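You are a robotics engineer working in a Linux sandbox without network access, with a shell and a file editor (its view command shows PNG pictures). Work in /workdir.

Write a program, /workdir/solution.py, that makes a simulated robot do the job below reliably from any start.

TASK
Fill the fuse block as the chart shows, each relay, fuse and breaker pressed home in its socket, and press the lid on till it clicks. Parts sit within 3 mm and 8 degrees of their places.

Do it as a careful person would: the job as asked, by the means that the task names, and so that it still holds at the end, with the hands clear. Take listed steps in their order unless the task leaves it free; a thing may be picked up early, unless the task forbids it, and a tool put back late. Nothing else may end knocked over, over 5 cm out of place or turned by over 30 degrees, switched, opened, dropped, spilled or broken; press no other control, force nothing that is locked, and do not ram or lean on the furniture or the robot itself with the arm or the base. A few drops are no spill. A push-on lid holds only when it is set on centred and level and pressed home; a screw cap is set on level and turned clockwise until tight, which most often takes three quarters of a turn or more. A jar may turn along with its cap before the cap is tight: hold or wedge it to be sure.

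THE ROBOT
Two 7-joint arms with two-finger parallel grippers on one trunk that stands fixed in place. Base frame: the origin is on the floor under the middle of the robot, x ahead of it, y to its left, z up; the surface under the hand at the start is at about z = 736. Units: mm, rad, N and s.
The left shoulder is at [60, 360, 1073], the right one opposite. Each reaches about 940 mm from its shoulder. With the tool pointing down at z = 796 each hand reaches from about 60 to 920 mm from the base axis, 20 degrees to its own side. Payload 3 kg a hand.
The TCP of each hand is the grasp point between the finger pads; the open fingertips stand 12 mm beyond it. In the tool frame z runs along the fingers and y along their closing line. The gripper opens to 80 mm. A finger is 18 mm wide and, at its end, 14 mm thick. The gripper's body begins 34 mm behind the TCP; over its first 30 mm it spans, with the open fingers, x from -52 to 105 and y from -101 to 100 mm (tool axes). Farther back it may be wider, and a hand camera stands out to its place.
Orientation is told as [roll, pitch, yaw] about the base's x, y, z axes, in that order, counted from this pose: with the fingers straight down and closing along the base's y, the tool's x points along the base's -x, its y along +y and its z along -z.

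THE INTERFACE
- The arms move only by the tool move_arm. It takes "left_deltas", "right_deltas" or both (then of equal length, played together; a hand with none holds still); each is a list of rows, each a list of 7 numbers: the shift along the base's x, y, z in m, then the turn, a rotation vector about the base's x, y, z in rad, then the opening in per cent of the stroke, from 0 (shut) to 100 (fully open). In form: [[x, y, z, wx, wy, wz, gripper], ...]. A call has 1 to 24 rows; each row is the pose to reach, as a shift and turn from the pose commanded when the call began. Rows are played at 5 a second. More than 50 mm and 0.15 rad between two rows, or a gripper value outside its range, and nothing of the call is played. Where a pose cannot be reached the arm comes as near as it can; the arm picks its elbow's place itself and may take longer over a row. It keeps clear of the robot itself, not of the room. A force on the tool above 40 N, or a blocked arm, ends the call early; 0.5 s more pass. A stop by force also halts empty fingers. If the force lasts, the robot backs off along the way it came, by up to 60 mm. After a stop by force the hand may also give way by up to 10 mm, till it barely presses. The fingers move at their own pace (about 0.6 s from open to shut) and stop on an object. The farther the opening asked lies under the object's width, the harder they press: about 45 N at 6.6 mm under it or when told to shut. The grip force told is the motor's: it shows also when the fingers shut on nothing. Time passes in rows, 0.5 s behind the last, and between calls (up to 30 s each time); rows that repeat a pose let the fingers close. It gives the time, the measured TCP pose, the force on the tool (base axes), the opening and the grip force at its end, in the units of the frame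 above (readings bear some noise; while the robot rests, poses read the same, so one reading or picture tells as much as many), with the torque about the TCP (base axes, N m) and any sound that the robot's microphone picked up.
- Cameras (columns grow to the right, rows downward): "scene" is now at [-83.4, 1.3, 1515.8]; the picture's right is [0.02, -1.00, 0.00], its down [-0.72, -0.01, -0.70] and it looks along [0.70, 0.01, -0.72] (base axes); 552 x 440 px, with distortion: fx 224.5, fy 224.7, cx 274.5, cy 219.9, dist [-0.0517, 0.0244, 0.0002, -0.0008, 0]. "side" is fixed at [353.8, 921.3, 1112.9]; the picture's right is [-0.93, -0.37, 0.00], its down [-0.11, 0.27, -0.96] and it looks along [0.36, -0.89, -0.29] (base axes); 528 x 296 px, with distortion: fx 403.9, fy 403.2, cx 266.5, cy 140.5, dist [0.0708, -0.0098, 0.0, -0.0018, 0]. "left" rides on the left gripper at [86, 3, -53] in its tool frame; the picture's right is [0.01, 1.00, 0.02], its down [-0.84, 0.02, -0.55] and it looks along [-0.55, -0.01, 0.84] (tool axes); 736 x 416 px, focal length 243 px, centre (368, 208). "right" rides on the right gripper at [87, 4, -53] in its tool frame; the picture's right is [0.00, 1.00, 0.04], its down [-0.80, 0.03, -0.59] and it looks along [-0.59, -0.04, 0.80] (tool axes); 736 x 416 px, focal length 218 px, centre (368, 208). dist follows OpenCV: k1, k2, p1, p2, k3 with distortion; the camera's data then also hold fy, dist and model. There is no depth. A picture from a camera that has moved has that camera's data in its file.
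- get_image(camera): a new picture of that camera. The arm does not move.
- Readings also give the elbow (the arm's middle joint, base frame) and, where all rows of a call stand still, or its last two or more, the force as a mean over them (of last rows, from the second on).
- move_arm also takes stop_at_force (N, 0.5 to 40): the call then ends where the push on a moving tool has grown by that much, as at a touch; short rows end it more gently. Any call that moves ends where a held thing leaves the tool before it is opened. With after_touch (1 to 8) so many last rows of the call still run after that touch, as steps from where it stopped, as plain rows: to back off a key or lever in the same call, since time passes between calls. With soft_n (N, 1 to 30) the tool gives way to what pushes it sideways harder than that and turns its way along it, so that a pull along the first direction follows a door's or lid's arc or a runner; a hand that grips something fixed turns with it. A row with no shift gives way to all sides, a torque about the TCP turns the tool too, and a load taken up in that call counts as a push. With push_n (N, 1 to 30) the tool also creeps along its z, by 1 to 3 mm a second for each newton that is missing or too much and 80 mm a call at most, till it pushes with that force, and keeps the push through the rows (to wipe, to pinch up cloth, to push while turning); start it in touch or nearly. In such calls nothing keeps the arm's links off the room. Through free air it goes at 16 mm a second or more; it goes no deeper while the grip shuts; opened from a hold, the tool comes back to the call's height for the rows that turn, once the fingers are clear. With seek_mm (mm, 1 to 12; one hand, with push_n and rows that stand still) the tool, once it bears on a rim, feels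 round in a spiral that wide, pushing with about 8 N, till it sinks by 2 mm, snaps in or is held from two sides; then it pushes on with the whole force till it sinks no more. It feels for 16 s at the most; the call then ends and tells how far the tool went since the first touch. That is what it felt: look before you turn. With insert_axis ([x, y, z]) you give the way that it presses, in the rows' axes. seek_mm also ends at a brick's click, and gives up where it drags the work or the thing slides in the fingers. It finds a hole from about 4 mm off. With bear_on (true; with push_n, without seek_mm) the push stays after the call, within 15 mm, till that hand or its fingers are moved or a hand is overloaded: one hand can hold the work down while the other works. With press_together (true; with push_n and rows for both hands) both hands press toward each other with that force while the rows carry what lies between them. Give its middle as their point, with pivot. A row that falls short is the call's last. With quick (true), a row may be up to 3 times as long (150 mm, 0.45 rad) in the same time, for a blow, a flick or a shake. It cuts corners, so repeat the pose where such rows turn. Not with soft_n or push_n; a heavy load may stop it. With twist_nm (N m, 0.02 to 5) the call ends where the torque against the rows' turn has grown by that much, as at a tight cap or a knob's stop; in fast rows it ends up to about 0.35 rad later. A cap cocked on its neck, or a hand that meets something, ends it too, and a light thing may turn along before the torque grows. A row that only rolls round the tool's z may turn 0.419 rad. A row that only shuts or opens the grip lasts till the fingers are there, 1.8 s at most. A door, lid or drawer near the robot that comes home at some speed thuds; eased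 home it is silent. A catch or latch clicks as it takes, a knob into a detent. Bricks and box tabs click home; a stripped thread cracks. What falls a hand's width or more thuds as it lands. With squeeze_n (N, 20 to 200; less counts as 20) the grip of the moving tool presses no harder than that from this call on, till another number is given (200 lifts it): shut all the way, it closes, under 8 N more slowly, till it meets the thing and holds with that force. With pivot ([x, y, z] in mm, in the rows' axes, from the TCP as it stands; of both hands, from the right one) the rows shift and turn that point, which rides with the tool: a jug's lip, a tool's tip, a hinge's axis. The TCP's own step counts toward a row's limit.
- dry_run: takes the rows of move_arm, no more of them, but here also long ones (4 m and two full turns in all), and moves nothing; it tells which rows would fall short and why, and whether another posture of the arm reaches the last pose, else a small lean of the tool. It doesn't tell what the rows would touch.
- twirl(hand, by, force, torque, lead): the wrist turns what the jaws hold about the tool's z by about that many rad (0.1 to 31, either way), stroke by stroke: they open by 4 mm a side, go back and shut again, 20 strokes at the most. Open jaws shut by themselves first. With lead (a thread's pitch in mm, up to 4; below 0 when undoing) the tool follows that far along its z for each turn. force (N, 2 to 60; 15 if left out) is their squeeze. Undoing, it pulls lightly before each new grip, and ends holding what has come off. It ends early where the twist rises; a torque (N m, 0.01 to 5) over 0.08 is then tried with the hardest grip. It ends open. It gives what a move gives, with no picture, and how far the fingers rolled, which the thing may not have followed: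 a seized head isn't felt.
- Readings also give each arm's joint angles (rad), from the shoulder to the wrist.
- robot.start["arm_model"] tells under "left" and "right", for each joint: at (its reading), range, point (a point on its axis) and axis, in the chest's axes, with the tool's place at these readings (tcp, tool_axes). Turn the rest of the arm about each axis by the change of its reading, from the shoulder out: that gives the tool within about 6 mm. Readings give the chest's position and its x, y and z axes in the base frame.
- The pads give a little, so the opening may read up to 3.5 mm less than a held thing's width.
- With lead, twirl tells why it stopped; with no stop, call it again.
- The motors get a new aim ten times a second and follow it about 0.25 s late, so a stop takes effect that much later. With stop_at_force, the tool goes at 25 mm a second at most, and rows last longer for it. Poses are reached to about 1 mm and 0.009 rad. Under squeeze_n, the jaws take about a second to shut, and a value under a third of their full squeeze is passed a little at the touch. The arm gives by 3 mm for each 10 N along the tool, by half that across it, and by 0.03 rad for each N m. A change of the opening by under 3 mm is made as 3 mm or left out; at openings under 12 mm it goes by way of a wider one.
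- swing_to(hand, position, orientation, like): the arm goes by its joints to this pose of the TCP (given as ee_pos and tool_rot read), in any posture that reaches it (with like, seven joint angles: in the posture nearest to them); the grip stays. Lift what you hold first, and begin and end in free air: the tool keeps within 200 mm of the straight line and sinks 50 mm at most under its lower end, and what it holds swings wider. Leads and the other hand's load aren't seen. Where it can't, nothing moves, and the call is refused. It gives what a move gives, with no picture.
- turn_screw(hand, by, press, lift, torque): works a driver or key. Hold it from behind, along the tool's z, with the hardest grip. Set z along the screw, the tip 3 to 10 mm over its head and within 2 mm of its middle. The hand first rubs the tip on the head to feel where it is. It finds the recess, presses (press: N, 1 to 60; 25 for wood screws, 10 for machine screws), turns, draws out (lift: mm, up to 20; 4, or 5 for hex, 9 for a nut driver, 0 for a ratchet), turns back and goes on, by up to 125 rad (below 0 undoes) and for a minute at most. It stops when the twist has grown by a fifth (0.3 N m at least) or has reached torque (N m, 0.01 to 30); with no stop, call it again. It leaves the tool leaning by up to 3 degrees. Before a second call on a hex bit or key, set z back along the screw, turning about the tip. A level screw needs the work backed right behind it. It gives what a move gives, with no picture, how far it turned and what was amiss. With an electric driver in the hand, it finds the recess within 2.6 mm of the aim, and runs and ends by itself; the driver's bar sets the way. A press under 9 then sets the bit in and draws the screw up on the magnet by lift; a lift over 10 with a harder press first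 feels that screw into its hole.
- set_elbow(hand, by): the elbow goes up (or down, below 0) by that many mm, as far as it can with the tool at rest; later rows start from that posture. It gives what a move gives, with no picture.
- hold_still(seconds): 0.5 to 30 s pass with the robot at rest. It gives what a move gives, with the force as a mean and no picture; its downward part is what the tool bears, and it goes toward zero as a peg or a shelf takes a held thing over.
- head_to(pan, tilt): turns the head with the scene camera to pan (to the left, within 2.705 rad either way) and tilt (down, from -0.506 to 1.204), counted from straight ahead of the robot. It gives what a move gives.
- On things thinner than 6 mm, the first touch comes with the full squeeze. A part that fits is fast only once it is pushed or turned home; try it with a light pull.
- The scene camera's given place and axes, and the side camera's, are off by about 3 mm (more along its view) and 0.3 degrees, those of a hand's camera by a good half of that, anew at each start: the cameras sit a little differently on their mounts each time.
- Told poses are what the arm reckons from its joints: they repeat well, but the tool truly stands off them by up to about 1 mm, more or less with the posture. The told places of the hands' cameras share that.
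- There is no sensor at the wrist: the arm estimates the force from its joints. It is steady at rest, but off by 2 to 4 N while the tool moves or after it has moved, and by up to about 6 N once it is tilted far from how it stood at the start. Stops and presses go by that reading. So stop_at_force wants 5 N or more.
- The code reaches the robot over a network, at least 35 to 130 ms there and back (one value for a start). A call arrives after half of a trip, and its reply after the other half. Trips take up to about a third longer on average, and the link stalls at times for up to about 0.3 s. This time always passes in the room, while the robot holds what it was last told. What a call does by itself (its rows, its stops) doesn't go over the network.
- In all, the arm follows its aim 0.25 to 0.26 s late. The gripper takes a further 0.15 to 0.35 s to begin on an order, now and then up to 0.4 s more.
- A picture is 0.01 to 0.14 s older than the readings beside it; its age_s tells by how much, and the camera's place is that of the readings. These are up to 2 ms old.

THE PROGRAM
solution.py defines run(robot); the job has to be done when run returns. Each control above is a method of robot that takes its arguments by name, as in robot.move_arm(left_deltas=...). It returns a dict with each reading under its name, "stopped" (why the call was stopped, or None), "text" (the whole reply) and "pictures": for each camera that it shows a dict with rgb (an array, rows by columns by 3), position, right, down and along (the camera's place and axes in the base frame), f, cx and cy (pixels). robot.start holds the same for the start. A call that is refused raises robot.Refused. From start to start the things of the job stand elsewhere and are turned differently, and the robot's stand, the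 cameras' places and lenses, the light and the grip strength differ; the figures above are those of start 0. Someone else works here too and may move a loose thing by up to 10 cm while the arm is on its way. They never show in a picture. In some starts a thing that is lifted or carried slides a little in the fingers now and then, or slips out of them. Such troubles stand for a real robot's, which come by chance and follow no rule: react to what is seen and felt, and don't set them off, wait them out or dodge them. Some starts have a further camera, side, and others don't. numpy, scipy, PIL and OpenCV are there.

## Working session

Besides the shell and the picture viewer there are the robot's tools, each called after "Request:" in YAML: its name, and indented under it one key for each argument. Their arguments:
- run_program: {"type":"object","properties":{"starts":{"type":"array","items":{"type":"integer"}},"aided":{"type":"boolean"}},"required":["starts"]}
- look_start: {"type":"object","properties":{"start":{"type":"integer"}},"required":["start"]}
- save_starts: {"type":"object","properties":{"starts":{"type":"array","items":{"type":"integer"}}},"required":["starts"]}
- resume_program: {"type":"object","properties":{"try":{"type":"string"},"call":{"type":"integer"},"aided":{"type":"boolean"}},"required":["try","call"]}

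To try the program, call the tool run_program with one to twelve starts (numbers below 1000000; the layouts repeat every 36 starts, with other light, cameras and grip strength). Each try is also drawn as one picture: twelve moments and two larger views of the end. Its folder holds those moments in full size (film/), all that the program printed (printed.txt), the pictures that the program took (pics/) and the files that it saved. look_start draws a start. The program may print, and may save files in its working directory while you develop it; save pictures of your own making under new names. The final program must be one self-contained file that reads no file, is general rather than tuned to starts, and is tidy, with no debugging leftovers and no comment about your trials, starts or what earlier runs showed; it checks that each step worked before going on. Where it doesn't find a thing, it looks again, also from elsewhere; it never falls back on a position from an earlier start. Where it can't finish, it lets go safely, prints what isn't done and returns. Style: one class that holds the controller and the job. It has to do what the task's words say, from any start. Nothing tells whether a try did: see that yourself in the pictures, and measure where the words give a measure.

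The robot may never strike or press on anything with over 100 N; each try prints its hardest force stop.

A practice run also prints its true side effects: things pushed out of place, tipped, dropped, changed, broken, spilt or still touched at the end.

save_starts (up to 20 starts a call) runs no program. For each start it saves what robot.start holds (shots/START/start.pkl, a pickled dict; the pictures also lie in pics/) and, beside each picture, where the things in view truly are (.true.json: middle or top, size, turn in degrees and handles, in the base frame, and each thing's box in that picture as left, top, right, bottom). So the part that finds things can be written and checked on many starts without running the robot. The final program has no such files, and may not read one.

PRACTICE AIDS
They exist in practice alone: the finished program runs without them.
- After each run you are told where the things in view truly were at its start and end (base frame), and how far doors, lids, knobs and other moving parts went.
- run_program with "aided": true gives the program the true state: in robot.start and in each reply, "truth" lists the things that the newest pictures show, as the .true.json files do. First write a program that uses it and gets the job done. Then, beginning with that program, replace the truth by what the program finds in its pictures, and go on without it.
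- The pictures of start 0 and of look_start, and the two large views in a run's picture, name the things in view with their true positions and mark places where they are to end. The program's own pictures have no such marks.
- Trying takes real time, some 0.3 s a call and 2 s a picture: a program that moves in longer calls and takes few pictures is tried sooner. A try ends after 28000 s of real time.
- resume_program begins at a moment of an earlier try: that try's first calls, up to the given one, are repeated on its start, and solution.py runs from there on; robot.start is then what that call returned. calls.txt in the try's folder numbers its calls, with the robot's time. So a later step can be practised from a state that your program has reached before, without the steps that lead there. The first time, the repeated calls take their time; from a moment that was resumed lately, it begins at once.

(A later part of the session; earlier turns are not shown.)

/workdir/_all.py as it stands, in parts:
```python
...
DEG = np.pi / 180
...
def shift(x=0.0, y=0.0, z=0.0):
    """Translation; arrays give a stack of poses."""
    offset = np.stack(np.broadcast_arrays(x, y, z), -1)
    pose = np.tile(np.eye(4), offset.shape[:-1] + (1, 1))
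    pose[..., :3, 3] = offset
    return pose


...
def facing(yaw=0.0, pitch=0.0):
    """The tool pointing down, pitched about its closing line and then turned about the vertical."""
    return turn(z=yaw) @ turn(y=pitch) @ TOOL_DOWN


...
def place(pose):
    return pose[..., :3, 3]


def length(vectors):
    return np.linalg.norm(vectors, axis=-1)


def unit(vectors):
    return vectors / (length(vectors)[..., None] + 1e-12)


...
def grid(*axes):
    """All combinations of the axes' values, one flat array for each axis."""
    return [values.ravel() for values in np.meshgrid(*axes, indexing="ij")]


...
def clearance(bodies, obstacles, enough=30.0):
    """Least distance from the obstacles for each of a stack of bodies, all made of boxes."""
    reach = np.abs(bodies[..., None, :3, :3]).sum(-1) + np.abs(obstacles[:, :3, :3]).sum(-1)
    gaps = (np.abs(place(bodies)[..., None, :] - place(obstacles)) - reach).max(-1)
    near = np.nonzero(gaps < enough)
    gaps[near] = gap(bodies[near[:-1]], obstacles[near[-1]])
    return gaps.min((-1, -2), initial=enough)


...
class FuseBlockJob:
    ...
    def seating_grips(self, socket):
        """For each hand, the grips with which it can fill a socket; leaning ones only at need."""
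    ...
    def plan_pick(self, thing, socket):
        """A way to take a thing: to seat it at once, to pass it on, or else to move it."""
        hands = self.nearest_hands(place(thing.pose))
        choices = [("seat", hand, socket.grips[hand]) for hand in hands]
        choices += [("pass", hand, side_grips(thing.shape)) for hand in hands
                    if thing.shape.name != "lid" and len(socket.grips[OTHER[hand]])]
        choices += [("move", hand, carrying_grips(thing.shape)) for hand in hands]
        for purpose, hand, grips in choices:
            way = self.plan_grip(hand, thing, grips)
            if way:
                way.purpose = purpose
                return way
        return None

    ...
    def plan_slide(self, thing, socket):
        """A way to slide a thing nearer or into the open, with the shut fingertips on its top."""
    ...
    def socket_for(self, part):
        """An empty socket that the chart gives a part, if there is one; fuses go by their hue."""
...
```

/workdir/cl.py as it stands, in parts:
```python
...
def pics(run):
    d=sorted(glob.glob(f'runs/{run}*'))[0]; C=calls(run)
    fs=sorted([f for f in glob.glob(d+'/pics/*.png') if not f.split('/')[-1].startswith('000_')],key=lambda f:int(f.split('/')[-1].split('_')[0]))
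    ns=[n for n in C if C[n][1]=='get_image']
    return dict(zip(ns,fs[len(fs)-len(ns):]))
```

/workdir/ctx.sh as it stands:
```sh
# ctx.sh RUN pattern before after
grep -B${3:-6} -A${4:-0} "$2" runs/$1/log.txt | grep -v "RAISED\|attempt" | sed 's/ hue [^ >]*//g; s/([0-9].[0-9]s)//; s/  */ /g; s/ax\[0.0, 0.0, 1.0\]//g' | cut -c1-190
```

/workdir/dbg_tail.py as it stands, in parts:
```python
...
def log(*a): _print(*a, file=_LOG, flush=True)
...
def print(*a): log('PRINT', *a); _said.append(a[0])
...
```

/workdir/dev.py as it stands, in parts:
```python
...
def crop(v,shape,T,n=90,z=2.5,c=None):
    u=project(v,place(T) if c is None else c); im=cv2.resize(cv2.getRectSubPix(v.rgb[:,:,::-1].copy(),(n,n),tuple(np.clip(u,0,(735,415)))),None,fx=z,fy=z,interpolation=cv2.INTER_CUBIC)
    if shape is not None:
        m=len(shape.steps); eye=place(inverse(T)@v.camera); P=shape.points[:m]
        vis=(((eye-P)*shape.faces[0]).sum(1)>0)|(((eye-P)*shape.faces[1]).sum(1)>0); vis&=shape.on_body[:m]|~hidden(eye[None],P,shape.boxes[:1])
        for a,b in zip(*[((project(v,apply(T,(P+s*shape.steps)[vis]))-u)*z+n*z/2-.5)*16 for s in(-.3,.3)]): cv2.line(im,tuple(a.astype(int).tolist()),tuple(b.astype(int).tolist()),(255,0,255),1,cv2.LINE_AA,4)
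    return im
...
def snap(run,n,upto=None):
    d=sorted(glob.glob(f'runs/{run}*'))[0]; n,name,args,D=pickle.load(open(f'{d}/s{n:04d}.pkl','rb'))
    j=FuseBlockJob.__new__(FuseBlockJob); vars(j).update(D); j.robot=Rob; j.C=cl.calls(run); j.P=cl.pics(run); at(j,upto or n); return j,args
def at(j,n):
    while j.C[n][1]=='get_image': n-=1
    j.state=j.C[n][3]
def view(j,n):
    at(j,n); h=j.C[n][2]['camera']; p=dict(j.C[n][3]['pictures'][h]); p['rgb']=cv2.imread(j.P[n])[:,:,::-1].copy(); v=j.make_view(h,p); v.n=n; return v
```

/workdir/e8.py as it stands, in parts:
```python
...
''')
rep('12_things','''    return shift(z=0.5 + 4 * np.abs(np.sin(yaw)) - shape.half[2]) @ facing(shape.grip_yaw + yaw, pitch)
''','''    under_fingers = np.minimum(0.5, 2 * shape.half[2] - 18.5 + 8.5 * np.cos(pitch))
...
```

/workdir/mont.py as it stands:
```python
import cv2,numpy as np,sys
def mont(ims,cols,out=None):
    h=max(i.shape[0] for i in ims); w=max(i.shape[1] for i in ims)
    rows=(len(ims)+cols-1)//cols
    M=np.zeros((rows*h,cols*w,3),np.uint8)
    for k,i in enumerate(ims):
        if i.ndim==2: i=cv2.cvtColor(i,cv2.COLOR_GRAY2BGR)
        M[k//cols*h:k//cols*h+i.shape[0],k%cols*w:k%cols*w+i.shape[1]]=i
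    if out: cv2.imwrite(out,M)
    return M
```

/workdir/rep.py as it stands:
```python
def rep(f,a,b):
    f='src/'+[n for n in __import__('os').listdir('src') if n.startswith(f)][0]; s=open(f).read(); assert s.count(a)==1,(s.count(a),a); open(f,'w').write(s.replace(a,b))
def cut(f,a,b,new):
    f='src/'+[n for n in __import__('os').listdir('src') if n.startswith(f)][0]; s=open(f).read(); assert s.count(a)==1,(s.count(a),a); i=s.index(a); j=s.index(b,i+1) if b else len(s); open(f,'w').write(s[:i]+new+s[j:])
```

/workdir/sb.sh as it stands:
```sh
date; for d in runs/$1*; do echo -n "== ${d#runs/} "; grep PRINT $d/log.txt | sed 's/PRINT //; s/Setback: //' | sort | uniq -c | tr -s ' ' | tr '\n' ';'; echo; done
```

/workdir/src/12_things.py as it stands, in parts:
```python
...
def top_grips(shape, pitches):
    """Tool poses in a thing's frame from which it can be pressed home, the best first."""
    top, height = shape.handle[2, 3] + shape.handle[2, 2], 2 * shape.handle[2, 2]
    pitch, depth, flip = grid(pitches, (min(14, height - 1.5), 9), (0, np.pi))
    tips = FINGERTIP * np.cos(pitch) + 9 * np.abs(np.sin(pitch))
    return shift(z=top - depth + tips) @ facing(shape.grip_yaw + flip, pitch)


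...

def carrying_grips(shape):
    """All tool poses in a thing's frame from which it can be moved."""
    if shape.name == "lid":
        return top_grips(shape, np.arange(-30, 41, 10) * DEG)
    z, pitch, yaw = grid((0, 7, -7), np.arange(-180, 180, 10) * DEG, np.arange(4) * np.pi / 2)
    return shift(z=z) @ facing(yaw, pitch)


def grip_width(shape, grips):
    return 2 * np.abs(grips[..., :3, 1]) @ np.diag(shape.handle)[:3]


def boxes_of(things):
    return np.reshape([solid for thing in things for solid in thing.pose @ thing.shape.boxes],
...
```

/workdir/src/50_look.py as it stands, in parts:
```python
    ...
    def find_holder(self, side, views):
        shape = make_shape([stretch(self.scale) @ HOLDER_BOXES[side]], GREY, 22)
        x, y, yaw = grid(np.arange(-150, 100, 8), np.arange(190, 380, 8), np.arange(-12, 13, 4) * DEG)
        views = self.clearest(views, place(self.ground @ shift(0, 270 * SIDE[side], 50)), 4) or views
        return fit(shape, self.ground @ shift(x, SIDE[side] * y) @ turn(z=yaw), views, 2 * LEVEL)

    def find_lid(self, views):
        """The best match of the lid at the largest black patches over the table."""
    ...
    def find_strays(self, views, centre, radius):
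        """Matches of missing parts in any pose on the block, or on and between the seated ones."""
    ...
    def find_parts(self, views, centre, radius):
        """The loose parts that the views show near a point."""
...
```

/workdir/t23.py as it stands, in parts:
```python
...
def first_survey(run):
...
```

Request:
run_program:
  starts: [27,28,30,31,32,25,35,3]
  aided: true

```text
start 27: the program ran to its end; ended at 3306 s after 1701 calls; force stops 0; side effects: none; picture: runs/027_start27/film.png
truly, at the start (base frame, mm): large relay middle [763.0, 144.0, 751.0], turned 124.0 degrees; large relay middle [483.0, 179.0, 751.0], turned -130.0 degrees; large relay middle [694.0, 248.0, 751.0], turned 175.0 degrees; small relay middle [616.0, 376.0, 745.0], turned -34.0 degrees; small relay middle [429.0, 230.0, 745.0], turned -24.0 degrees; small relay middle [536.0, -22.0, 745.0], turned 21.0 degrees; small relay middle [743.0, 335.0, 745.0], turned -5.0 degrees; red fuse middle [754.0, -245.0, 741.0], turned -173.0 degrees; green fuse middle [686.0, 110.0, 741.0], turned 106.0 degrees; blue fuse middle [508.0, -274.0, 741.0], turned -162.0 degrees; circuit breaker middle [479.0, -399.0, 742.0], turned 164.0 degrees; yellow fuse middle [477.0, -320.0, 741.0], turned 21.0 degrees; orange fuse middle [807.0, -194.0, 741.0], turned -165.0 degrees; green fuse middle [548.0, -261.0, 741.0], turned 73.0 degrees; circuit breaker middle [536.0, -181.0, 742.0], turned -161.0 degrees; fuse block lid middle [819.0, -408.0, 764.0], turned 177.0 degrees
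truly, at the end (base frame, mm): large relay middle [697.0, 21.0, 785.0], turned 96.0 degrees; large relay middle [683.0, -23.0, 791.0], turned -176.0 degrees; large relay middle [654.0, 16.0, 784.0], turned -83.0 degrees; small relay middle [468.0, -198.0, 745.0], turned -95.0 degrees; small relay middle [441.0, -46.0, 745.0], turned -72.0 degrees; small relay middle [704.0, -24.0, 786.0], turned 96.0 degrees; small relay middle [430.0, 99.0, 745.0], turned 91.0 degrees; red fuse middle [710.0, -75.0, 783.0], turned 96.0 degrees; green fuse middle [680.0, -79.0, 782.0], turned 96.0 degrees; blue fuse middle [651.0, -82.0, 782.0], turned 96.0 degrees; circuit breaker middle [479.0, -399.0, 742.0], turned 164.0 degrees; yellow fuse middle [715.0, -121.0, 782.0], turned 96.0 degrees; orange fuse middle [685.0, -125.0, 782.0], turned 96.0 degrees; green fuse middle [656.0, -128.0, 783.0], turned 96.0 degrees; circuit breaker middle [621.0, -85.0, 785.0], turned 97.0 degrees; fuse block lid middle [819.0, -408.0, 764.0], turned 177.0 degrees
16 setbacks; Not in place:

start 28: the program ran to its end; ended at 2321 s after 1197 calls; force stops 0; side effects: none; picture: runs/027_start28/film.png
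truly, at the start (base frame, mm): large relay middle [459.0, 15.0, 761.0], turned 23.0 degrees; large relay middle [466.0, 242.0, 761.0], turned 4.0 degrees; large relay middle [463.0, -62.0, 761.0], turned 37.0 degrees; small relay middle [749.0, 62.0, 755.0], turned -147.0 degrees; small relay middle [694.0, 158.0, 755.0], turned -50.0 degrees; small relay middle [491.0, 143.0, 755.0], turned -109.0 degrees; small relay middle [498.0, 417.0, 755.0], turned 103.0 degrees; red fuse middle [629.0, -192.0, 751.0], turned 97.0 degrees; green fuse middle [469.0, 72.0, 751.0], turned 173.0 degrees; blue fuse middle [390.0, -163.0, 751.0], turned 34.0 degrees; circuit breaker middle [757.0, -100.0, 753.0], turned 134.0 degrees; yellow fuse middle [717.0, -171.0, 751.0], turned 82.0 degrees; orange fuse middle [441.0, -366.0, 751.0], turned 119.0 degrees; green fuse middle [738.0, 11.0, 751.0], turned -92.0 degrees; circuit breaker middle [515.0, -146.0, 753.0], turned -87.0 degrees; fuse block lid middle [708.0, -343.0, 776.0], turned 79.0 degrees
truly, at the end (base frame, mm): large relay middle [594.0, 66.0, 798.0], turned -92.0 degrees; large relay middle [549.0, 68.0, 798.0], turned -92.0 degrees; large relay middle [639.0, 65.0, 797.0], turned 88.0 degrees; small relay middle [545.0, 19.0, 798.0], turned 88.0 degrees; small relay middle [639.0, 16.0, 798.0], turned 88.0 degrees; small relay middle [608.0, 17.0, 799.0], turned 88.0 degrees; small relay middle [577.0, 18.0, 799.0], turned 88.0 degrees; green fuse middle [572.0, -86.0, 795.0], turned 88.0 degrees; blue fuse middle [574.0, -37.0, 795.0], turned 88.0 degrees; circuit breaker middle [540.0, -85.0, 798.0], turned 88.0 degrees; yellow fuse middle [635.0, -88.0, 796.0], turned 88.0 degrees; orange fuse middle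 [604.0, -87.0, 795.0], turned 88.0 degrees; green fuse middle [606.0, -39.0, 795.0], turned 88.0 degrees; circuit breaker middle [542.0, -36.0, 798.0], turned 88.0 degrees; fuse block lid middle [591.0, -9.0, 810.0], turned 88.0 degrees
9 setbacks; The block is filled and its lid is on.

start 30: the program did not end by itself; ended at 155 s after 74 calls; force stops 0; side effects: none; picture: runs/027_start30/film.png
truly, at the start (base frame, mm): large relay middle [645.0, 612.0, 749.0], turned 20.0 degrees; large relay middle [739.0, 541.0, 749.0], turned -25.0 degrees; large relay middle [735.0, 96.0, 749.0], turned 158.0 degrees; small relay middle [504.0, 595.0, 743.0], turned -15.0 degrees; small relay middle [734.0, 478.0, 743.0], turned 40.0 degrees; small relay middle [819.0, 249.0, 743.0], turned -164.0 degrees; small relay middle [701.0, 410.0, 743.0], turned -48.0 degrees; red fuse middle [798.0, -165.0, 739.0], turned -53.0 degrees; green fuse middle [570.0, 135.0, 739.0], turned -53.0 degrees; blue fuse middle [553.0, -113.0, 739.0], turned 170.0 degrees; circuit breaker middle [782.0, 123.0, 741.0], turned 179.0 degrees; yellow fuse middle [489.0, 153.0, 739.0], turned -68.0 degrees; orange fuse middle [865.0, 195.0, 739.0], turned -72.0 degrees; green fuse middle [565.0, -32.0, 739.0], turned -180.0 degrees; circuit breaker middle [478.0, -32.0, 741.0], turned 34.0 degrees; fuse block lid middle [827.0, -24.0, 763.0], turned -75.0 degrees
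truly, at the end (base frame, mm): large relay middle [645.0, 612.0, 749.0], turned 20.0 degrees; large relay middle [739.0, 541.0, 749.0], turned -25.0 degrees; large relay middle [735.0, 96.0, 749.0], turned 158.0 degrees; small relay middle [504.0, 595.0, 743.0], turned -15.0 degrees; small relay middle [734.0, 478.0, 743.0], turned 40.0 degrees; small relay middle [819.0, 249.0, 743.0], turned -164.0 degrees; small relay middle [701.0, 410.0, 743.0], turned -48.0 degrees; red fuse middle [798.0, -165.0, 739.0], turned -53.0 degrees; green fuse middle [570.0, 135.0, 739.0], turned -53.0 degrees; blue fuse middle [553.0, -113.0, 739.0], turned 170.0 degrees; circuit breaker middle [782.0, 123.0, 741.0], turned 179.0 degrees; yellow fuse middle [489.0, 153.0, 739.0], turned -68.0 degrees; orange fuse middle [865.0, 195.0, 739.0], turned -72.0 degrees; green fuse middle [565.0, -32.0, 739.0], turned -180.0 degrees; circuit breaker middle [478.0, -32.0, 741.0], turned 34.0 degrees; fuse block lid middle [827.0, -24.0, 763.0], turned -75.0 degrees

start 31: the program ran to its end; ended at 2194 s after 1067 calls; force stops 0; side effects: none; picture: runs/027_start31/film.png
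truly, at the start (base frame, mm): large relay middle [701.0, 369.0, 745.0], turned -77.0 degrees; large relay middle [641.0, 271.0, 745.0], turned -130.0 degrees; large relay middle [779.0, 428.0, 745.0], turned -63.0 degrees; small relay middle [384.0, 143.0, 739.0], turned 36.0 degrees; small relay middle [764.0, 189.0, 739.0], turned -124.0 degrees; small relay middle [477.0, 130.0, 739.0], turned 173.0 degrees; small relay middle [766.0, 127.0, 739.0], turned 174.0 degrees; red fuse middle [525.0, 65.0, 735.0], turned -81.0 degrees; green fuse middle [533.0, -120.0, 735.0], turned -66.0 degrees; blue fuse middle [663.0, -313.0, 735.0], turned -80.0 degrees; circuit breaker middle [802.0, 16.0, 736.0], turned 152.0 degrees; yellow fuse middle [715.0, -26.0, 735.0], turned 35.0 degrees; orange fuse middle [458.0, 43.0, 735.0], turned -167.0 degrees; green fuse middle [543.0, -284.0, 735.0], turned 0.0 degrees; circuit breaker middle [570.0, -25.0, 736.0], turned 6.0 degrees; fuse block lid middle [806.0, -209.0, 760.0], turned -1.0 degrees
truly, at the end (base frame, mm): large relay middle [613.0, 192.0, 782.0], turned 96.0 degrees; large relay middle [567.0, 187.0, 783.0], turned -84.0 degrees; small relay middle [569.0, 136.0, 784.0], turned -84.0 degrees; small relay middle [667.0, 146.0, 783.0], turned 96.0 degrees; small relay middle [602.0, 139.0, 783.0], turned 96.0 degrees; small relay middle [635.0, 143.0, 783.0], turned 96.0 degrees; red fuse middle [673.0, 89.0, 780.0], turned 96.0 degrees; green fuse middle [640.0, 86.0, 780.0], turned -84.0 degrees; blue fuse middle [608.0, 82.0, 780.0], turned 96.0 degrees; circuit breaker middle [575.0, 79.0, 783.0], turned 96.0 degrees; yellow fuse middle [678.0, 39.0, 780.0], turned 96.0 degrees; orange fuse middle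 [646.0, 36.0, 780.0], turned 96.0 degrees; green fuse middle [613.0, 32.0, 780.0], turned 96.0 degrees; circuit breaker middle [581.0, 29.0, 783.0], turned 96.0 degrees; fuse block lid middle [621.0, 114.0, 795.0], turned -84.0 degrees
4 setbacks; The block is filled and its lid is on.

start 32: the program ran to its end; ended at 2470 s after 1273 calls; force stops 0; side effects: none; picture: runs/027_start32/film.png
truly, at the start (base frame, mm): large relay middle [723.0, 160.0, 752.0], turned -37.0 degrees; large relay middle [778.0, 207.0, 752.0], turned -45.0 degrees; large relay middle [562.0, 20.0, 752.0], turned -34.0 degrees; small relay middle [509.0, 248.0, 746.0], turned 176.0 degrees; small relay middle [520.0, 193.0, 746.0], turned -95.0 degrees; small relay middle [761.0, 295.0, 746.0], turned -113.0 degrees; small relay middle [733.0, 346.0, 746.0], turned 72.0 degrees; red fuse middle [615.0, -92.0, 742.0], turned -110.0 degrees; green fuse middle [497.0, 126.0, 742.0], turned 106.0 degrees; blue fuse middle [810.0, 54.0, 742.0], turned -48.0 degrees; circuit breaker middle [671.0, -130.0, 743.0], turned -98.0 degrees; yellow fuse middle [556.0, -228.0, 742.0], turned 57.0 degrees; orange fuse middle [756.0, -158.0, 742.0], turned 93.0 degrees; green fuse middle [772.0, -394.0, 742.0], turned 38.0 degrees; circuit breaker middle [791.0, -110.0, 743.0], turned 175.0 degrees; fuse block lid middle [907.0, -251.0, 767.0], turned -161.0 degrees
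truly, at the end (base frame, mm): large relay middle [677.0, -126.0, 752.0], turned 75.0 degrees; large relay middle [755.0, 210.0, 752.0], turned -46.0 degrees; large relay middle [734.0, 97.0, 789.0], turned -81.0 degrees; small relay middle [649.0, 32.0, 790.0], turned -81.0 degrees; small relay middle [681.0, 38.0, 790.0], turned 99.0 degrees; small relay middle [745.0, 48.0, 790.0], turned 99.0 degrees; small relay middle [713.0, 43.0, 791.0], turned 99.0 degrees; red fuse middle [754.0, -8.0, 787.0], turned 99.0 degrees; green fuse middle [722.0, -13.0, 787.0], turned 99.0 degrees; blue fuse middle [810.0, 54.0, 742.0], turned -48.0 degrees; circuit breaker middle [666.0, -73.0, 790.0], turned 99.0 degrees; yellow fuse middle [762.0, -57.0, 787.0], turned 99.0 degrees; orange fuse middle [478.0, -25.0, 742.0], turned 90.0 degrees; green fuse middle [698.0, -68.0, 788.0], turned 99.0 degrees; circuit breaker middle [658.0, -24.0, 790.0], turned 99.0 degrees; fuse block lid middle [907.0, -251.0, 767.0], turned -161.0 degrees
5 setbacks; Not in place:

start 25: the program ran to its end; ended at 2289 s after 1159 calls; force stops 0; side effects: none; picture: runs/027_start25/film.png
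truly, at the start (base frame, mm): large relay middle [748.0, 608.0, 753.0], turned -21.0 degrees; large relay middle [747.0, 459.0, 753.0], turned -8.0 degrees; large relay middle [487.0, 284.0, 753.0], turned -102.0 degrees; small relay middle [673.0, 560.0, 746.0], turned 101.0 degrees; small relay middle [537.0, 533.0, 765.0], turned -74.0 degrees; small relay middle [820.0, 262.0, 746.0], turned 141.0 degrees; small relay middle [739.0, 149.0, 746.0], turned -154.0 degrees; red fuse middle [543.0, 14.0, 742.0], turned -121.0 degrees; green fuse middle [460.0, 366.0, 742.0], turned -41.0 degrees; blue fuse middle [568.0, -45.0, 742.0], turned -104.0 degrees; yellow fuse middle [795.0, 150.0, 742.0], turned 177.0 degrees; orange fuse middle [777.0, 208.0, 742.0], turned -165.0 degrees; green fuse middle [704.0, -72.0, 762.0], turned 103.0 degrees; circuit breaker middle [441.0, 205.0, 744.0], turned -131.0 degrees; fuse block lid middle [835.0, 7.0, 768.0], turned -68.0 degrees
truly, at the end (base frame, mm): large relay middle [638.0, 348.0, 790.0], turned -79.0 degrees; large relay middle [684.0, 357.0, 790.0], turned -79.0 degrees; large relay middle [593.0, 338.0, 790.0], turned -79.0 degrees; small relay middle [678.0, 327.0, 801.0], turned 152.0 degrees; small relay middle [664.0, 301.0, 791.0], turned -78.0 degrees; small relay middle [697.0, 308.0, 791.0], turned 101.0 degrees; small relay middle [632.0, 295.0, 791.0], turned -79.0 degrees; red fuse middle [708.0, 252.0, 787.0], turned 101.0 degrees; green fuse middle [676.0, 245.0, 788.0], turned 101.0 degrees; blue fuse middle [644.0, 239.0, 787.0], turned 101.0 degrees; circuit breaker middle [612.0, 232.0, 791.0], turned 101.0 degrees; yellow fuse middle [718.0, 202.0, 788.0], turned -79.0 degrees;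 orange fuse middle [686.0, 195.0, 788.0], turned -79.0 degrees; green fuse middle [700.0, -64.0, 770.0], turned 104.0 degrees; circuit breaker middle [622.0, 183.0, 791.0], turned 101.0 degrees; fuse block lid middle [409.0, 325.0, 768.0], turned -90.0 degrees
9 setbacks; Not in place:

start 35: the program ran to its end; ended at 2327 s after 1042 calls; force stops 0; side effects: none; picture: runs/027_start35/film.png
truly, at the start (base frame, mm): large relay middle [449.0, 275.0, 752.0], turned -150.0 degrees; large relay middle [593.0, -51.0, 752.0], turned -163.0 degrees; large relay middle [707.0, 208.0, 752.0], turned -40.0 degrees; small relay middle [567.0, 19.0, 746.0], turned 103.0 degrees; small relay middle [876.0, 83.0, 746.0], turned 3.0 degrees; small relay middle [709.0, 314.0, 746.0], turned -120.0 degrees; small relay middle [692.0, 409.0, 746.0], turned 49.0 degrees; red fuse middle [769.0, -349.0, 743.0], turned -163.0 degrees; green fuse middle [524.0, 58.0, 743.0], turned 125.0 degrees; blue fuse middle [523.0, -131.0, 743.0], turned -78.0 degrees; circuit breaker middle [543.0, 130.0, 744.0], turned -164.0 degrees; yellow fuse middle [677.0, -52.0, 744.0], turned -38.0 degrees; orange fuse middle [522.0, -242.0, 743.0], turned -17.0 degrees; green fuse middle [648.0, -328.0, 743.0], turned 103.0 degrees; circuit breaker middle [825.0, 57.0, 744.0], turned 67.0 degrees; fuse block lid middle [817.0, -131.0, 765.0], turned 105.0 degrees
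truly, at the end (base frame, mm): large relay middle [685.0, 75.0, 799.0], turned 68.0 degrees; large relay middle [676.0, 145.0, 785.0], turned -85.0 degrees; large relay middle [717.0, 149.0, 786.0], turned -85.0 degrees; small relay middle [666.0, 100.0, 785.0], turned 95.0 degrees; small relay middle [723.0, 105.0, 785.0], turned 95.0 degrees; small relay middle [694.0, 102.0, 785.0], turned 95.0 degrees; small relay middle [637.0, 97.0, 786.0], turned 95.0 degrees; red fuse middle [727.0, 55.0, 783.0], turned 95.0 degrees; green fuse middle [698.0, 52.0, 782.0], turned 95.0 degrees; blue fuse middle [670.0, 50.0, 782.0], turned 95.0 degrees; circuit breaker middle [641.0, 47.0, 785.0], turned 95.0 degrees; yellow fuse middle [731.0, 11.0, 782.0], turned 95.0 degrees; orange fuse middle [702.0, 8.0, 784.0], turned 95.0 degrees; green fuse middle [674.0, 5.0, 782.0], turned 95.0 degrees; circuit breaker middle [882.0, 25.0, 744.0], turned 67.0 degrees; fuse block lid middle [484.0, -301.0, 765.0], turned 90.0 degrees
13 setbacks; Not in place:

start 3: the program ran to its end; ended at 2400 s after 1116 calls; force stops 0; side effects: none; picture: runs/027_start3/film.png
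truly, at the start (base frame, mm): large relay middle [490.0, 155.0, 763.0], turned -107.0 degrees; large relay middle [503.0, 22.0, 763.0], turned -165.0 degrees; large relay middle [519.0, 335.0, 763.0], turned 63.0 degrees; small relay middle [661.0, 452.0, 756.0], turned -64.0 degrees; small relay middle [748.0, 64.0, 756.0], turned -177.0 degrees; small relay middle [745.0, 128.0, 756.0], turned -113.0 degrees; small relay middle [822.0, -52.0, 756.0], turned -28.0 degrees; red fuse middle [722.0, -255.0, 752.0], turned -174.0 degrees; green fuse middle [723.0, -149.0, 752.0], turned 85.0 degrees; blue fuse middle [656.0, -384.0, 752.0], turned -9.0 degrees; circuit breaker middle [753.0, -17.0, 754.0], turned -35.0 degrees; yellow fuse middle [812.0, -183.0, 752.0], turned -85.0 degrees; orange fuse middle [668.0, -255.0, 752.0], turned -38.0 degrees; green fuse middle [787.0, -313.0, 752.0], turned 2.0 degrees; circuit breaker middle [632.0, -152.0, 759.0], turned 176.0 degrees; fuse block lid middle [367.0, -149.0, 778.0], turned 69.0 degrees
truly, at the end (base frame, mm): large relay middle [634.0, 75.0, 801.0], turned 85.0 degrees; large relay middle [681.0, 71.0, 801.0], turned 85.0 degrees; large relay middle [587.0, 78.0, 801.0], turned -95.0 degrees; small relay middle [581.0, 28.0, 802.0], turned 85.0 degrees; small relay middle [679.0, 20.0, 802.0], turned 85.0 degrees; small relay middle [646.0, 22.0, 802.0], turned 86.0 degrees; small relay middle [613.0, 25.0, 802.0], turned 85.0 degrees; red fuse middle [675.0, -38.0, 798.0], turned 85.0 degrees; green fuse middle [642.0, -35.0, 799.0], turned 85.0 degrees; blue fuse middle [609.0, -33.0, 798.0], turned 85.0 degrees; circuit breaker middle [576.0, -30.0, 801.0], turned 85.0 degrees; yellow fuse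 middle [671.0, -89.0, 798.0], turned 85.0 degrees; orange fuse middle [634.0, 3.0, 811.0], turned -43.0 degrees; green fuse middle [605.0, -83.0, 798.0], turned -95.0 degrees; circuit breaker middle [572.0, -81.0, 801.0], turned 85.0 degrees; fuse block lid middle [386.0, -275.0, 778.0], turned 90.0 degrees
8 setbacks; Not in place:
```

```bash
cd /workdir && bash sb.sh 027; tail -3 runs/027_start30/log.txt | cut -c1-200; cat runs/027_start30/printed.txt | tail -5; tail -2 runs/027_start30/calls.txt | cut -c1-200; dmesg 2>/dev/null | tail -5 | cut -c1-250; free -m
```

```text
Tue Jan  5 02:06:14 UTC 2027
== 027_start25  1 Giving up: not every part could be found and fitted.; 1 Not in place: small relay, fuse, lid; 1 the fingertips did not get onto the small relay.; 1 the fuse slipped out of the right hand.; 1 the left hand did not get hold of the fuse.; 1 the small relay cannot be reached.; 3 the small relay slipped out of the left hand.; 1 the small relay slipped out of the right hand.;
== 027_start27  1 Giving up: not every part could be found and fitted.; 1 Not in place: large relay, small relay, small relay, small relay, breaker, lid; 1 the fuse slipped out of the left hand.; 2 the large relay slipped out of the right hand.; 1 the right hand did not get hold of the fuse.; 11 the small relay does not go in.;
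== 027_start28  1 The block is filled and its lid is on.; 1 the breaker slipped out of the right hand.; 1 the fuse does not go in.; 1 the fuse slipped out of the left hand.; 1 the fuse slipped out of the right hand.; 1 the large relay slipped out of the left hand.; 1 the large relay slipped out of the right hand.; 3 the small relay slipped out of the right hand.;
== 027_start3  1 Giving up: not every part could be found and fitted.; 1 Not in place: fuse, lid; 4 the fingertips did not get onto the fuse.; 2 the fuse slipped out of the left hand.; 1 the fuse slipped out of the right hand.;
== 027_start30 
== 027_start31  1 The block is filled and its lid is on.; 1 the fuse slipped out of the left hand.; 1 the right hand did not get hold of the small relay.; 1 the small relay slipped out of the left hand.; 1 the small relay slipped out of the right hand.;
== 027_start32  1 Giving up: not every part could be found and fitted.; 1 Not in place: large relay, large relay, fuse, fuse, lid; 1 the fuse cannot be reached.; 1 the fuse slipped out of the right hand.; 1 the large relay slipped out of the left hand.; 1 the small relay slipped out of the right hand.;
== 027_start35  1 Giving up: not every part could be found and fitted.; 1 Not in place: large relay, breaker, lid; 4 the breaker cannot be reached.; 3 the fingertips did not get onto the breaker.; 1 the fuse cannot be reached.; 1 the large relay slipped out of the right hand.; 1 the left hand did not get hold of the breaker.; 1 the left hand did not get hold of the small relay.; 1 the small relay slipped out of the right hand.;
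   116 #69  inspect [780.7 129.8 740.1] 155 50 -> [<breaker [781.4 129.5 740.1] ax[0.01, 1.0, -0.02] hue -151/0.03 score=0.68>, <large relay [730.2  98.4 748.6] ax[-0.92, 0.4, 0.0] hue 21/0.06 score=0
         ~circuit breaker d=[-0.6  0.2 -0.8] tilt 91
   155 #74  advance <breaker [781.4 129.5 740.1] ax[0.01, 1.0, -0.02] hue -151/0.03 score=0.68> <breaker [635.7 188.3 789.6] ax[0.0, 0.0, 1.0] hue -151/0.02>
73 155.1 s swing_to
74 155.2 s get_image
               total        used        free      shared  buff/cache   available
Mem:            3987         334        3686          13         180        3652
Swap:              0           0           0
```

```bash
cd /workdir && grep " inspect \[\| survey " runs/027_start32/log.txt | sed 's/ hue [^ >]*//g; s/ax\[[^]]*\]//g; s/  */ /g; s/score=//g; s/\.[0-9]* / /g; s/ relay//g' | cut -c1-140 | sed -n 8,60p
```

```text
 370 #170 inspect [805 51 740.9] 155 50 -> [<fuse [804 49 740.9] 0.79>] (4.5s)
 385 #175 inspect [ 762 -157 740.9] 155 50 -> [<fuse [ 763 -157 740.9] 0.81>, <breaker [ 746 -158 750.8] 0.46>] (1.6s)
 410 #186 inspect [774 211 752.2] 155 50 -> [<large [773 210 751.5] 0.70>] (1.4s)
 435 #197 inspect [608 -89 742.8] 155 50 -> [<fuse [608 -89 740.9] 0.86>] (0.9s)
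 470 #215 inspect [460 -74 742.1] 155 50 -> [<fuse [460 -74 740.9] 0.84>] (0.6s)
 533 #250 inspect [756 297 744.6] 155 50 -> [<small [756 296 744.6] 0.73>, <small [738 345 744.6] 0.69>] (1.4s)
 568 #269 inspect [460 -75 745.2] 155 50 -> [<small [460 -75 744.6] 0.86>] (0.8s)
 632 #305 inspect [738 345 744.6] 155 50 -> [<small [738 345 744.6] 0.76>] (0.7s)
 701 #342 inspect [557 23 751.5] 155 50 -> [<large [557 23 751.5] 0.74>] (0.6s)
 735 #360 inspect [484 -51 752.1] 155 50 -> [<large [484 -51 751.5] 0.69>] (2.0s)
 804 #396 inspect [515 193 744.6] 155 50 -> [<small [515 193 744.6] 0.86>, <small [509 253 744.6] 0.70>, <fuse [503 127 740.9] 0.80>] (1.9s)
 868 #431 inspect [503 127 740.9] 155 50 -> [<fuse [502 128 740.9] 0.85>] (0.8s)
 933 #462 inspect [ 561 -231 740.9] 155 50 -> [<fuse [ 561 -231 740.9] 0.93>] (0.6s)
 988 #490 inspect [754 -0 798.9] 155 50 -> [] (6.7s)
 991 #494 inspect [754 -0 798.9] 260 170 -> [<fuse [767 -49 793.1] 0.68>, <small [714 41 821.7] 0.49>, <fuse [805 50 740.9] 0.72> +2] (22.4s
 1001 #498 inspect [767 -49 793.1] 155 50 -> [<fuse [767 -49 792.7] 0.72>] (4.5s)
 1057 #515 inspect [485 -0 756.6] 155 50 -> [<fuse [495 -0 748.2] 0.61>] (1.0s)
 1086 #532 inspect [484 -50 756.3] 155 50 -> [<fuse [477 -50 748.2] 0.68>] (0.6s)
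 1113 #549 inspect [485 -0 755.7] 155 50 -> [<fuse [476 0 748.2] 0.67>] (0.6s)
 1144 #567 inspect [485 -50 757 ] 155 50 -> [<fuse [477 -52 748.2] 0.70>] (0.6s)
 1175 #585 inspect [485 -0 756.4] 155 50 -> [<fuse [478 -0 748.2] 0.66>] (0.6s)
 1205 #602 inspect [484 0 757.2] 155 50 -> [<fuse [495 0 748.2] 0.72>] (0.6s)
 1235 #620 inspect [485 0 756.3] 155 50 -> [<fuse [478 1 748.2] 0.63>] (0.5s)
 1262 #637 inspect [484 1 755.9] 155 50 -> [<fuse [476 0 748.2] 0.66>] (0.5s)
 1292 #654 inspect [485 -49 756.3] 155 50 -> [<fuse [497 -49 748.2] 0.64>] (0.7s)
 1322 #672 inspect [484 -50 756.6] 155 50 -> [<fuse [475 -49 748.2] 0.65>] (0.6s)
 1349 #689 inspect [485 0 756.7] 155 50 -> [<fuse [476 -0 748.2] 0.68>] (0.6s)
 1384 #708 inspect [484 -49 756.7] 155 50 -> [<fuse [479 -49 748.2] 0.66>] (0.6s)
 1410 #725 inspect [485 -0 755.8] 155 50 -> [<fuse [477 0 748.2] 0.75>] (0.6s)
 1440 #743 inspect [485 -24 756.7] 155 50 -> [<fuse [474 -24 748.2] 0.66>] (0.6s)
 1470 #761 inspect [484 -0 755.9] 155 50 -> [<fuse [475 0 748.2] 0.71>] (0.6s)
 1500 #779 inspect [485 0 756.7] 155 50 -> [<fuse [476 -1 748.2] 0.59>] (0.6s)
 1532 #797 inspect [485 -25 756.5] 155 50 -> [<fuse [475 -24 748.2] 0.68>] (0.7s)
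 1561 #814 inspect [485 0 756.9] 155 50 -> [<fuse [490 -1 748.2] 0.70>] (0.6s)
 1599 #833 inspect [484 0 756.1] 155 50 -> [<fuse [493 2 748.2] 0.70>] (0.6s)
 1629 #851 inspect [485 -75 756.5] 155 50 -> [<fuse [478 -76 748.2] 0.66>] (0.6s)
 1666 #869 inspect [485 -0 757.1] 155 50 -> [<fuse [495 -2 748.2] 0.60>] (0.6s)
 1695 #886 inspect [485 -0 756.1] 155 50 -> [<fuse [477 0 748.2] 0.67>] (0.7s)
 1729 #904 inspect [485 -25 757.6] 155 50 -> [<fuse [502 -25 748.2] 0.66>] (0.7s)
 1762 #922 inspect [485 -74 757.1] 155 50 -> [<fuse [476 -71 748.2] 0.64>] (0.7s)
 1793 #939 inspect [485 -0 756.5] 155 50 -> [<fuse [493 -2 748.2] 0.67>] (0.7s)
 1822 #956 inspect [484 -0 756.5] 155 50 -> [<fuse [478 0 748.2] 0.69>] (0.7s)
 1857 #974 inspect [485 -0 756.1] 155 50 -> [<fuse [495 -0 748.2] 0.67>] (0.7s)
 1890 #992 inspect [485 -75 756.4] 155 50 -> [<fuse [476 -75 748.2] 0.70>] (0.6s)
 1917 #1009 inspect [485 -25 757.6] 155 50 -> [<fuse [474 -8 740.9] 0.83>] (0.7s)
 1974 #1040 inspect [718 164 751.5] 155 50 -> [<large [718 164 751.5] 0.64>, <large [751 214 751.5] 0.57>] (3.6s)
 2002 #1051 inspect [710 212 751.5] 155 50 -> [<large [710 212 751.5] 0.67>, <large [750 214 751.5] 0.59>] (3.4s)
 2035 #1068 inspect [486 -25 752.3] 155 50 -> [<large [486 -24 751.5] 0.68>] (0.8s)
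 2088 #1096 inspect [ 855 -127 740.9] 155 50 -> [<fuse [ 854 -127 740.9] 0.80>] (0.7s)
 2115 #1107 inspect [ 808 -148 740.9] 155 50 -> [<fuse [ 808 -148 740.9] 0.84>] (0.6s)
 2143 #1124 inspect [714 41 821.7] 155 50 -> [] (5.3s)
 2152 #1129 inspect [714 41 821.7] 260 170 -> [<small [679 38 819.2] 0.35>, <small [676 83 805.3] 0.33>, <small [650 79 808.1] 0.44> +2] (23
 2160 #1133 inspect [509 253 744.6] 155 50 -> [<small [509 253 744.6] 0.79>] (1.0s)
```

```bash
cd /workdir && grep -A6 "#549  inspect" runs/027_start32/log.txt | sed 's/  */ /g' | cut -c1-220; python -c "
import cv2,glob,numpy as np
f=sorted(glob.glob('runs/027_start32/o0[45]*_i.jpg'))[-6:]; im=[cv2.imread(x) for x in f]
cv2.imwrite('v/a.png',np.vstack([np.hstack(im[:3]),np.hstack(im[3:])]))"
cat > t30.py <<'E'
from t23 import *
import tracemalloc,resource
def rss(): return resource.getrusage(0).ru_maxrss//1024
print('base',rss())
j,V,T=first_survey('027_start30'); print('views',rss())
def m(name,f):
    tracemalloc.start(); t=time.time(); r=f(); print(name,tracemalloc.get_traced_memory()[1]>>20,'MB',round(time.time()-t,1),'s'); tracemalloc.stop(); return r
t=min(j.parts,key=lambda p:length(place(p.pose)-(781,129,740))); j.parts=[p for p in j.parts if p is not t]; s=j.socket_for(t); s.grips=j.seating_grips(s)
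m('pick',lambda:j.plan_pick(t,s)); m('slide',lambda:j.plan_slide(t,s)); m('holder',lambda:j.find_holder('left',V)); m('lid',lambda:j.find_lid(V)); m('strays',lambda:j.find_strays(V,place(j.ground),1e9)); m('parts',lambda:j.find_parts(V[-2:],place(j.ground),100))
E
python t30.py
```

```text
 1113 #549 inspect [485. -0.4 755.7] 155 50 -> [<fuse [476.8 0.1 748.2] ax[0.0, 0.0, -1.0] hue 50/0.77 score=0.67>] (0.6s)
 ~yellow fuse d=[-0.2 0.1 -1.1] tilt 180
 1116 #553 advance <fuse [476.8 0.1 748.2] ax[0.0, 0.0, -1.0] hue 50/0.77 score=0.67> <fuse [762.7 -57.6 792.5] ax[0.0, 0.0, 1.0] hue 52/0.78>
 1116 #553 pick <fuse [476.8 0.1 748.2] ax[0.0, 0.0, -1.0] hue 50/0.77 score=0.67> <left [476.8 0.1 750.2] z[0.0, -0.0, -1.0] purpose=move width=7.90 play=13>
 1127 #557 take left <> [476.8 0.1 748.2] 7.90 -> True 8.0 (0.0s)
 1132 #560 lay_down left <fuse [762.7 -57.6 792.5] ax[0.0, 0.0, 1.0] hue 52/0.78>
 1113 #549 attempt -> True (0.9s)
base 91
views 471
pick 10 MB 0.0 s
slide 737 MB 2.8 s
holder 13 MB 0.1 s
lid 15 MB 0.4 s
strays 39 MB 17.9 s
parts 16 MB 0.9 s
```

View /workdir/v/a.png

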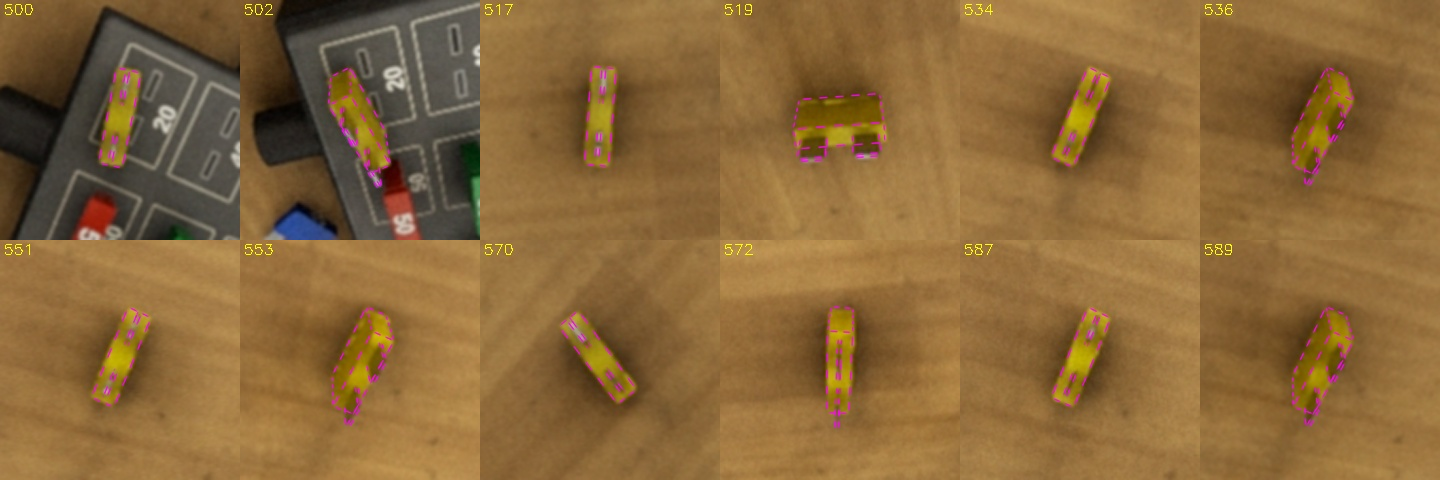

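```bash
cd /workdir && cat > e10.py <<'E'
from rep import *
rep('10_geom','''    reach = np.abs(bodies''','''    if len(bodies) > 1 and bodies.size * len(obstacles) > 1e6:
        halves = np.array_split(bodies, 2)
        return np.concatenate([clearance(half, obstacles, enough) for half in halves])
    reach = np.abs(bodies''')
cut('12_things','def carrying_grips','def grip_width','''def carrying_grips(shape):
    """Sets of tool poses in a thing's frame from which it can be moved.

    A part is best gripped across its axis, so that it can be laid on its side.
    """
    if shape.name == "lid":
        return [top_grips(shape, np.arange(-30, 41, 10) * DEG)]
    z, pitch, yaw = grid((0, 7, -7), np.arange(-180, 180, 10) * DEG, np.arange(4) * np.pi / 2)
    grips, across = shift(z=z) @ facing(yaw, pitch), np.abs(np.sin(pitch)) > 0.6
    return [grips[across], grips[~across]]


''')
rep('40_plan','''[("move", hand, carrying_grips(thing.shape)) for hand in hands]''','''[("move", hand, grips) for grips in carrying_grips(thing.shape) for hand in hands]''')
E
python e10.py; python t30.py | grep slide
cat > ins.sh <<'E'
# ins.sh RUN pattern
grep " inspect \[\| survey \| slide <\| pick <\|PRINT\|DROP" runs/$1/log.txt | sed 's/ hue [^ >]*//g; s/ax\[[^]]*\]//g; s/  */ /g; s/score=//g; s/\([0-9][0-9]\)\.[0-9]*/\1/g; s/ relay//g; s/\[ /[/g; s/([0-9.]*s)//; s/purpose=//; s/PRINT Setback: the//' | grep "$2" | cut -c1-${3:-150}
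E
bash ins.sh 027_start35 "breaker" | tail -22; echo; bash ins.sh 027_start3 "." | tail -32 | grep "fuse" | head -8
```

```text
slide 59 MB 2.4 s
 1694 #822 inspect [888 22 744] 170 50 -> [<breaker [888 23 744] 0.74>] 
 breaker cannot be reached.
 1728 #828 inspect [613 121 788 ] 155 50 -> [<breaker [620 103 818] 0.42>] 
 1770 #851 inspect [716 -19 761] 260 170 -> [<fuse [723 -19 761] 0.40>, <breaker [634 42 802] 0.37>, <breaker [887 20 748] 0.41>] 
 1813 #866 inspect [620 103 818] 155 50 -> [<breaker [622 97 803] 0.38>] 
 1871 #893 inspect [622 97 803] 170 50 -> [<breaker [626 67 826] 0.33>] 
 1880 #898 inspect [626 67 826] 155 50 -> [<breaker [635 50 816] 0.44>] 
 1958 #930 inspect [887 20 748] 185 50 -> [<breaker [888 23 744] 0.74>] 
 breaker cannot be reached.
 2033 #957 inspect [888 23 744] 155 50 -> [<breaker [887 23 744] 0.69>] 
 2072 #962 slide <breaker [887 23 744] 0.69> <left [879 18 763] z[0.65, -0.45, -0.6] slide[-9.3 109 0. ] slide>
 fingertips did not get onto the breaker.
 2089 #966 inspect [887 23 744] 170 50 -> [<breaker [887 22 744] 0.77>] 
 breaker cannot be reached.
 2119 #971 inspect [887 22 744] 185 50 -> [<breaker [887 22 744] 0.72>] 
 breaker cannot be reached.
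 2218 #1016 inspect [635 143 780] 170 50 -> [<breaker [626 125 822] 0.34>] 
 2256 #1021 inspect [635 143 780] 260 170 -> [<breaker [623 90 800] 0.47>, <breaker [721 114 817] 0.37>, <small [645 283 767] 0.39>] 
 2291 #1033 inspect [653 101 804] 170 50 -> [<breaker [624 95 796] 0.46>] 
 2301 #1037 slide <breaker [624 95 796] 0.46> <left [620 91 826] z[-0.09, -0.12, -0.99] slide[-65 -45 0. ] slide>
 fingertips did not get onto the breaker.
PRINT Not in place: large, breaker, lid

 1849 #895 inspect [567 -26 827] 260 170 -> [<breaker [571 -28 836] 0.33>, <breaker [563 17 838] 0.45>, <fuse [633 3.5 803] 0.59> +6] 
 1855 #899 inspect [604 -86 799 ] 155 50 -> [<fuse [648 -129 753 ] 0.59>] 
 1887 #909 inspect [607 108 793] 155 50 -> [<fuse [664 107 774 ] 0.38>] 
 1979 #951 inspect [633 3.5 803] 185 50 -> [<fuse [633 3.5 804] 0.55>] 
 1987 #956 slide <fuse [633 3.5 804] 0.55> <left [634 -1.7 829] z[0.0, -0.15, -0.99] slide[103 -36 0. ] slide>
 fingertips did not get onto the fuse.
 2018 #965 inspect [643 -156 754] 185 50 -> [<breaker [643 -156 754] 0.62>, <fuse [647 -130 755] 0.37>] 
 2326 #1101 inspect [633 3.2 804] 155 50 -> [<fuse [634 3.1 804] 0.59>, <fuse [640 -28 832] 0.32>] 
```

```bash
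cd /workdir && bash ins.sh 027_start35 "breaker \[8\|of the breaker" 170 | head -8; python cl.py 027_start35 963 965 | cut -c1-170; python cl.py 027_start3 958 960 | cut -c1-170; cat > t31.py <<'E'
from dev import *
def last(run,c):
    P=cl.pics(run); j,_=snap(run,69); best=[]
    for n in sorted(P)[-60:]:
        at(j,n); p=j.C[n][3]['pictures'][j.C[n][2]['camera']]; d=np.array(c)-p['position']; 
        if unit(d)@p['along']>0.85 and unit(d)@p['down']<0.1: best.append((length(d)/unit(d)[2]**2,n))
    return [crop(view(j,n),None,None,170,1.4,np.array(c,float)) for _,n in sorted(best)[:2]]
ims=last('027_start35',(885,23,744))+last('027_start35',(685,75,799))+last('027_start3',(634,3,811))+last('027_start27',(683,-23,791))+last('027_start25',(678,327,801))+last('027_start25',(700,-64,770))
cv2.imwrite('v/a.png',np.vstack([np.hstack(ims[:6]),np.hstack(ims[6:])]))
E
python t31.py
```

```text
 234 #98 inspect [751 123 761] 260 170 -> [<fuse [750 123 761] 0.51>, <large [703 211 752] 0.59>, <breaker [830 55 744] 0.59> +1] 
 483 #228 inspect [830 55 744] 155 50 -> [<breaker [830 54 744] 0.76>, <small [876 78 746] 0.74>] 
 500 #232 pick <breaker [830 54 744] 0.76> <left [826 56 755] z[0.3, -0.13, -0.95] move width=26 play=13>
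 left hand did not get hold of the breaker.
 582 #274 inspect [876 78 746] 155 50 -> [<small [876 78 746] 0.80>, <breaker [887 23 744] 0.56>] 
 724 #345 inspect [887 23 744] 155 50 -> [<breaker [887 23 744] 0.77>] 
 730 #349 slide <breaker [887 23 744] 0.77> <left [879 17 763] z[0.6, -0.49, -0.64] slide[-2.1 24 0. ] slide>
 1597 #791 inspect [830 54 744] 260 170 -> [<breaker [888 22 744] 0.51>, <fuse [762 64 745] 0.31>, <fuse [755 122 753] 0.39> +1] 
963 swing_to left {} 2083.4 [878.9, 19.4, 863.1] [0.243, 0.9, 2.843] F [1.0, -1.0, 3.3] o 13.3 {'rdest press of base, trunk or arm so far': '43 N', 'stops so far': '1'}
964 move_arm left {} 2084.8 [878.6, 18.2, 804.0] [0.243, 0.9, 2.843] F [1.2, -2.2, 4.5] o 0.0 {'rdest press of base, trunk or arm so far': '43 N', 'stops so far': '1'}
965 move_arm left {'stop_at_force': 6} 2088.1 [882.3, 22.3, 811.9] [0.246, 0.92, 2.85] F [2.1, -1.0, 3.5] o 0.0 {'stopped': 'stopped in row 10 (left hand): the arm was bl
958 move_arm left {} 2004.7 [634.6, -1.8, 869.9] [0.023, -0.155, -1.674] F [-0.7, 0.2, -1.9] o 0.0 {}
959 move_arm left {'stop_at_force': 6} 2008.9 [634.6, -1.2, 841.5] [0.019, -0.147, -1.674] F [-1.5, 1.6, 1.0] o 0.0 {'stopped': "topped in row 18 (left hand): the force o
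960 move_arm left {} 2010.1 [633.9, -0.8, 940.9] [0.018, -0.147, -1.673] F [-1.7, 1.8, -1.5] o 0.0 {}Traceback (most recent call last):
  File "/workdir/t31.py", line 9, in <module>
    cv2.imwrite('v/a.png',np.vstack([np.hstack(ims[:6]),np.hstack(ims[6:])]))
                          ~~~~~~~~~^^^^^^^^^^^^^^^^^^^^^^^^^^^^^^^^^^^^^^^^^
    return _nx.concatenate(arrs, 0, dtype=dtype, casting=casting)
           ~~~~~~~~~~~~~~~^^^^^^^^^^^^^^^^^^^^^^^^^^^^^^^^^^^^^^^
ValueError: all the input array dimensions except for the concatenation axis must match exactly, but along dimension 1, the array at index 0 has size 1428 and the array at index 1 has size 1190
```

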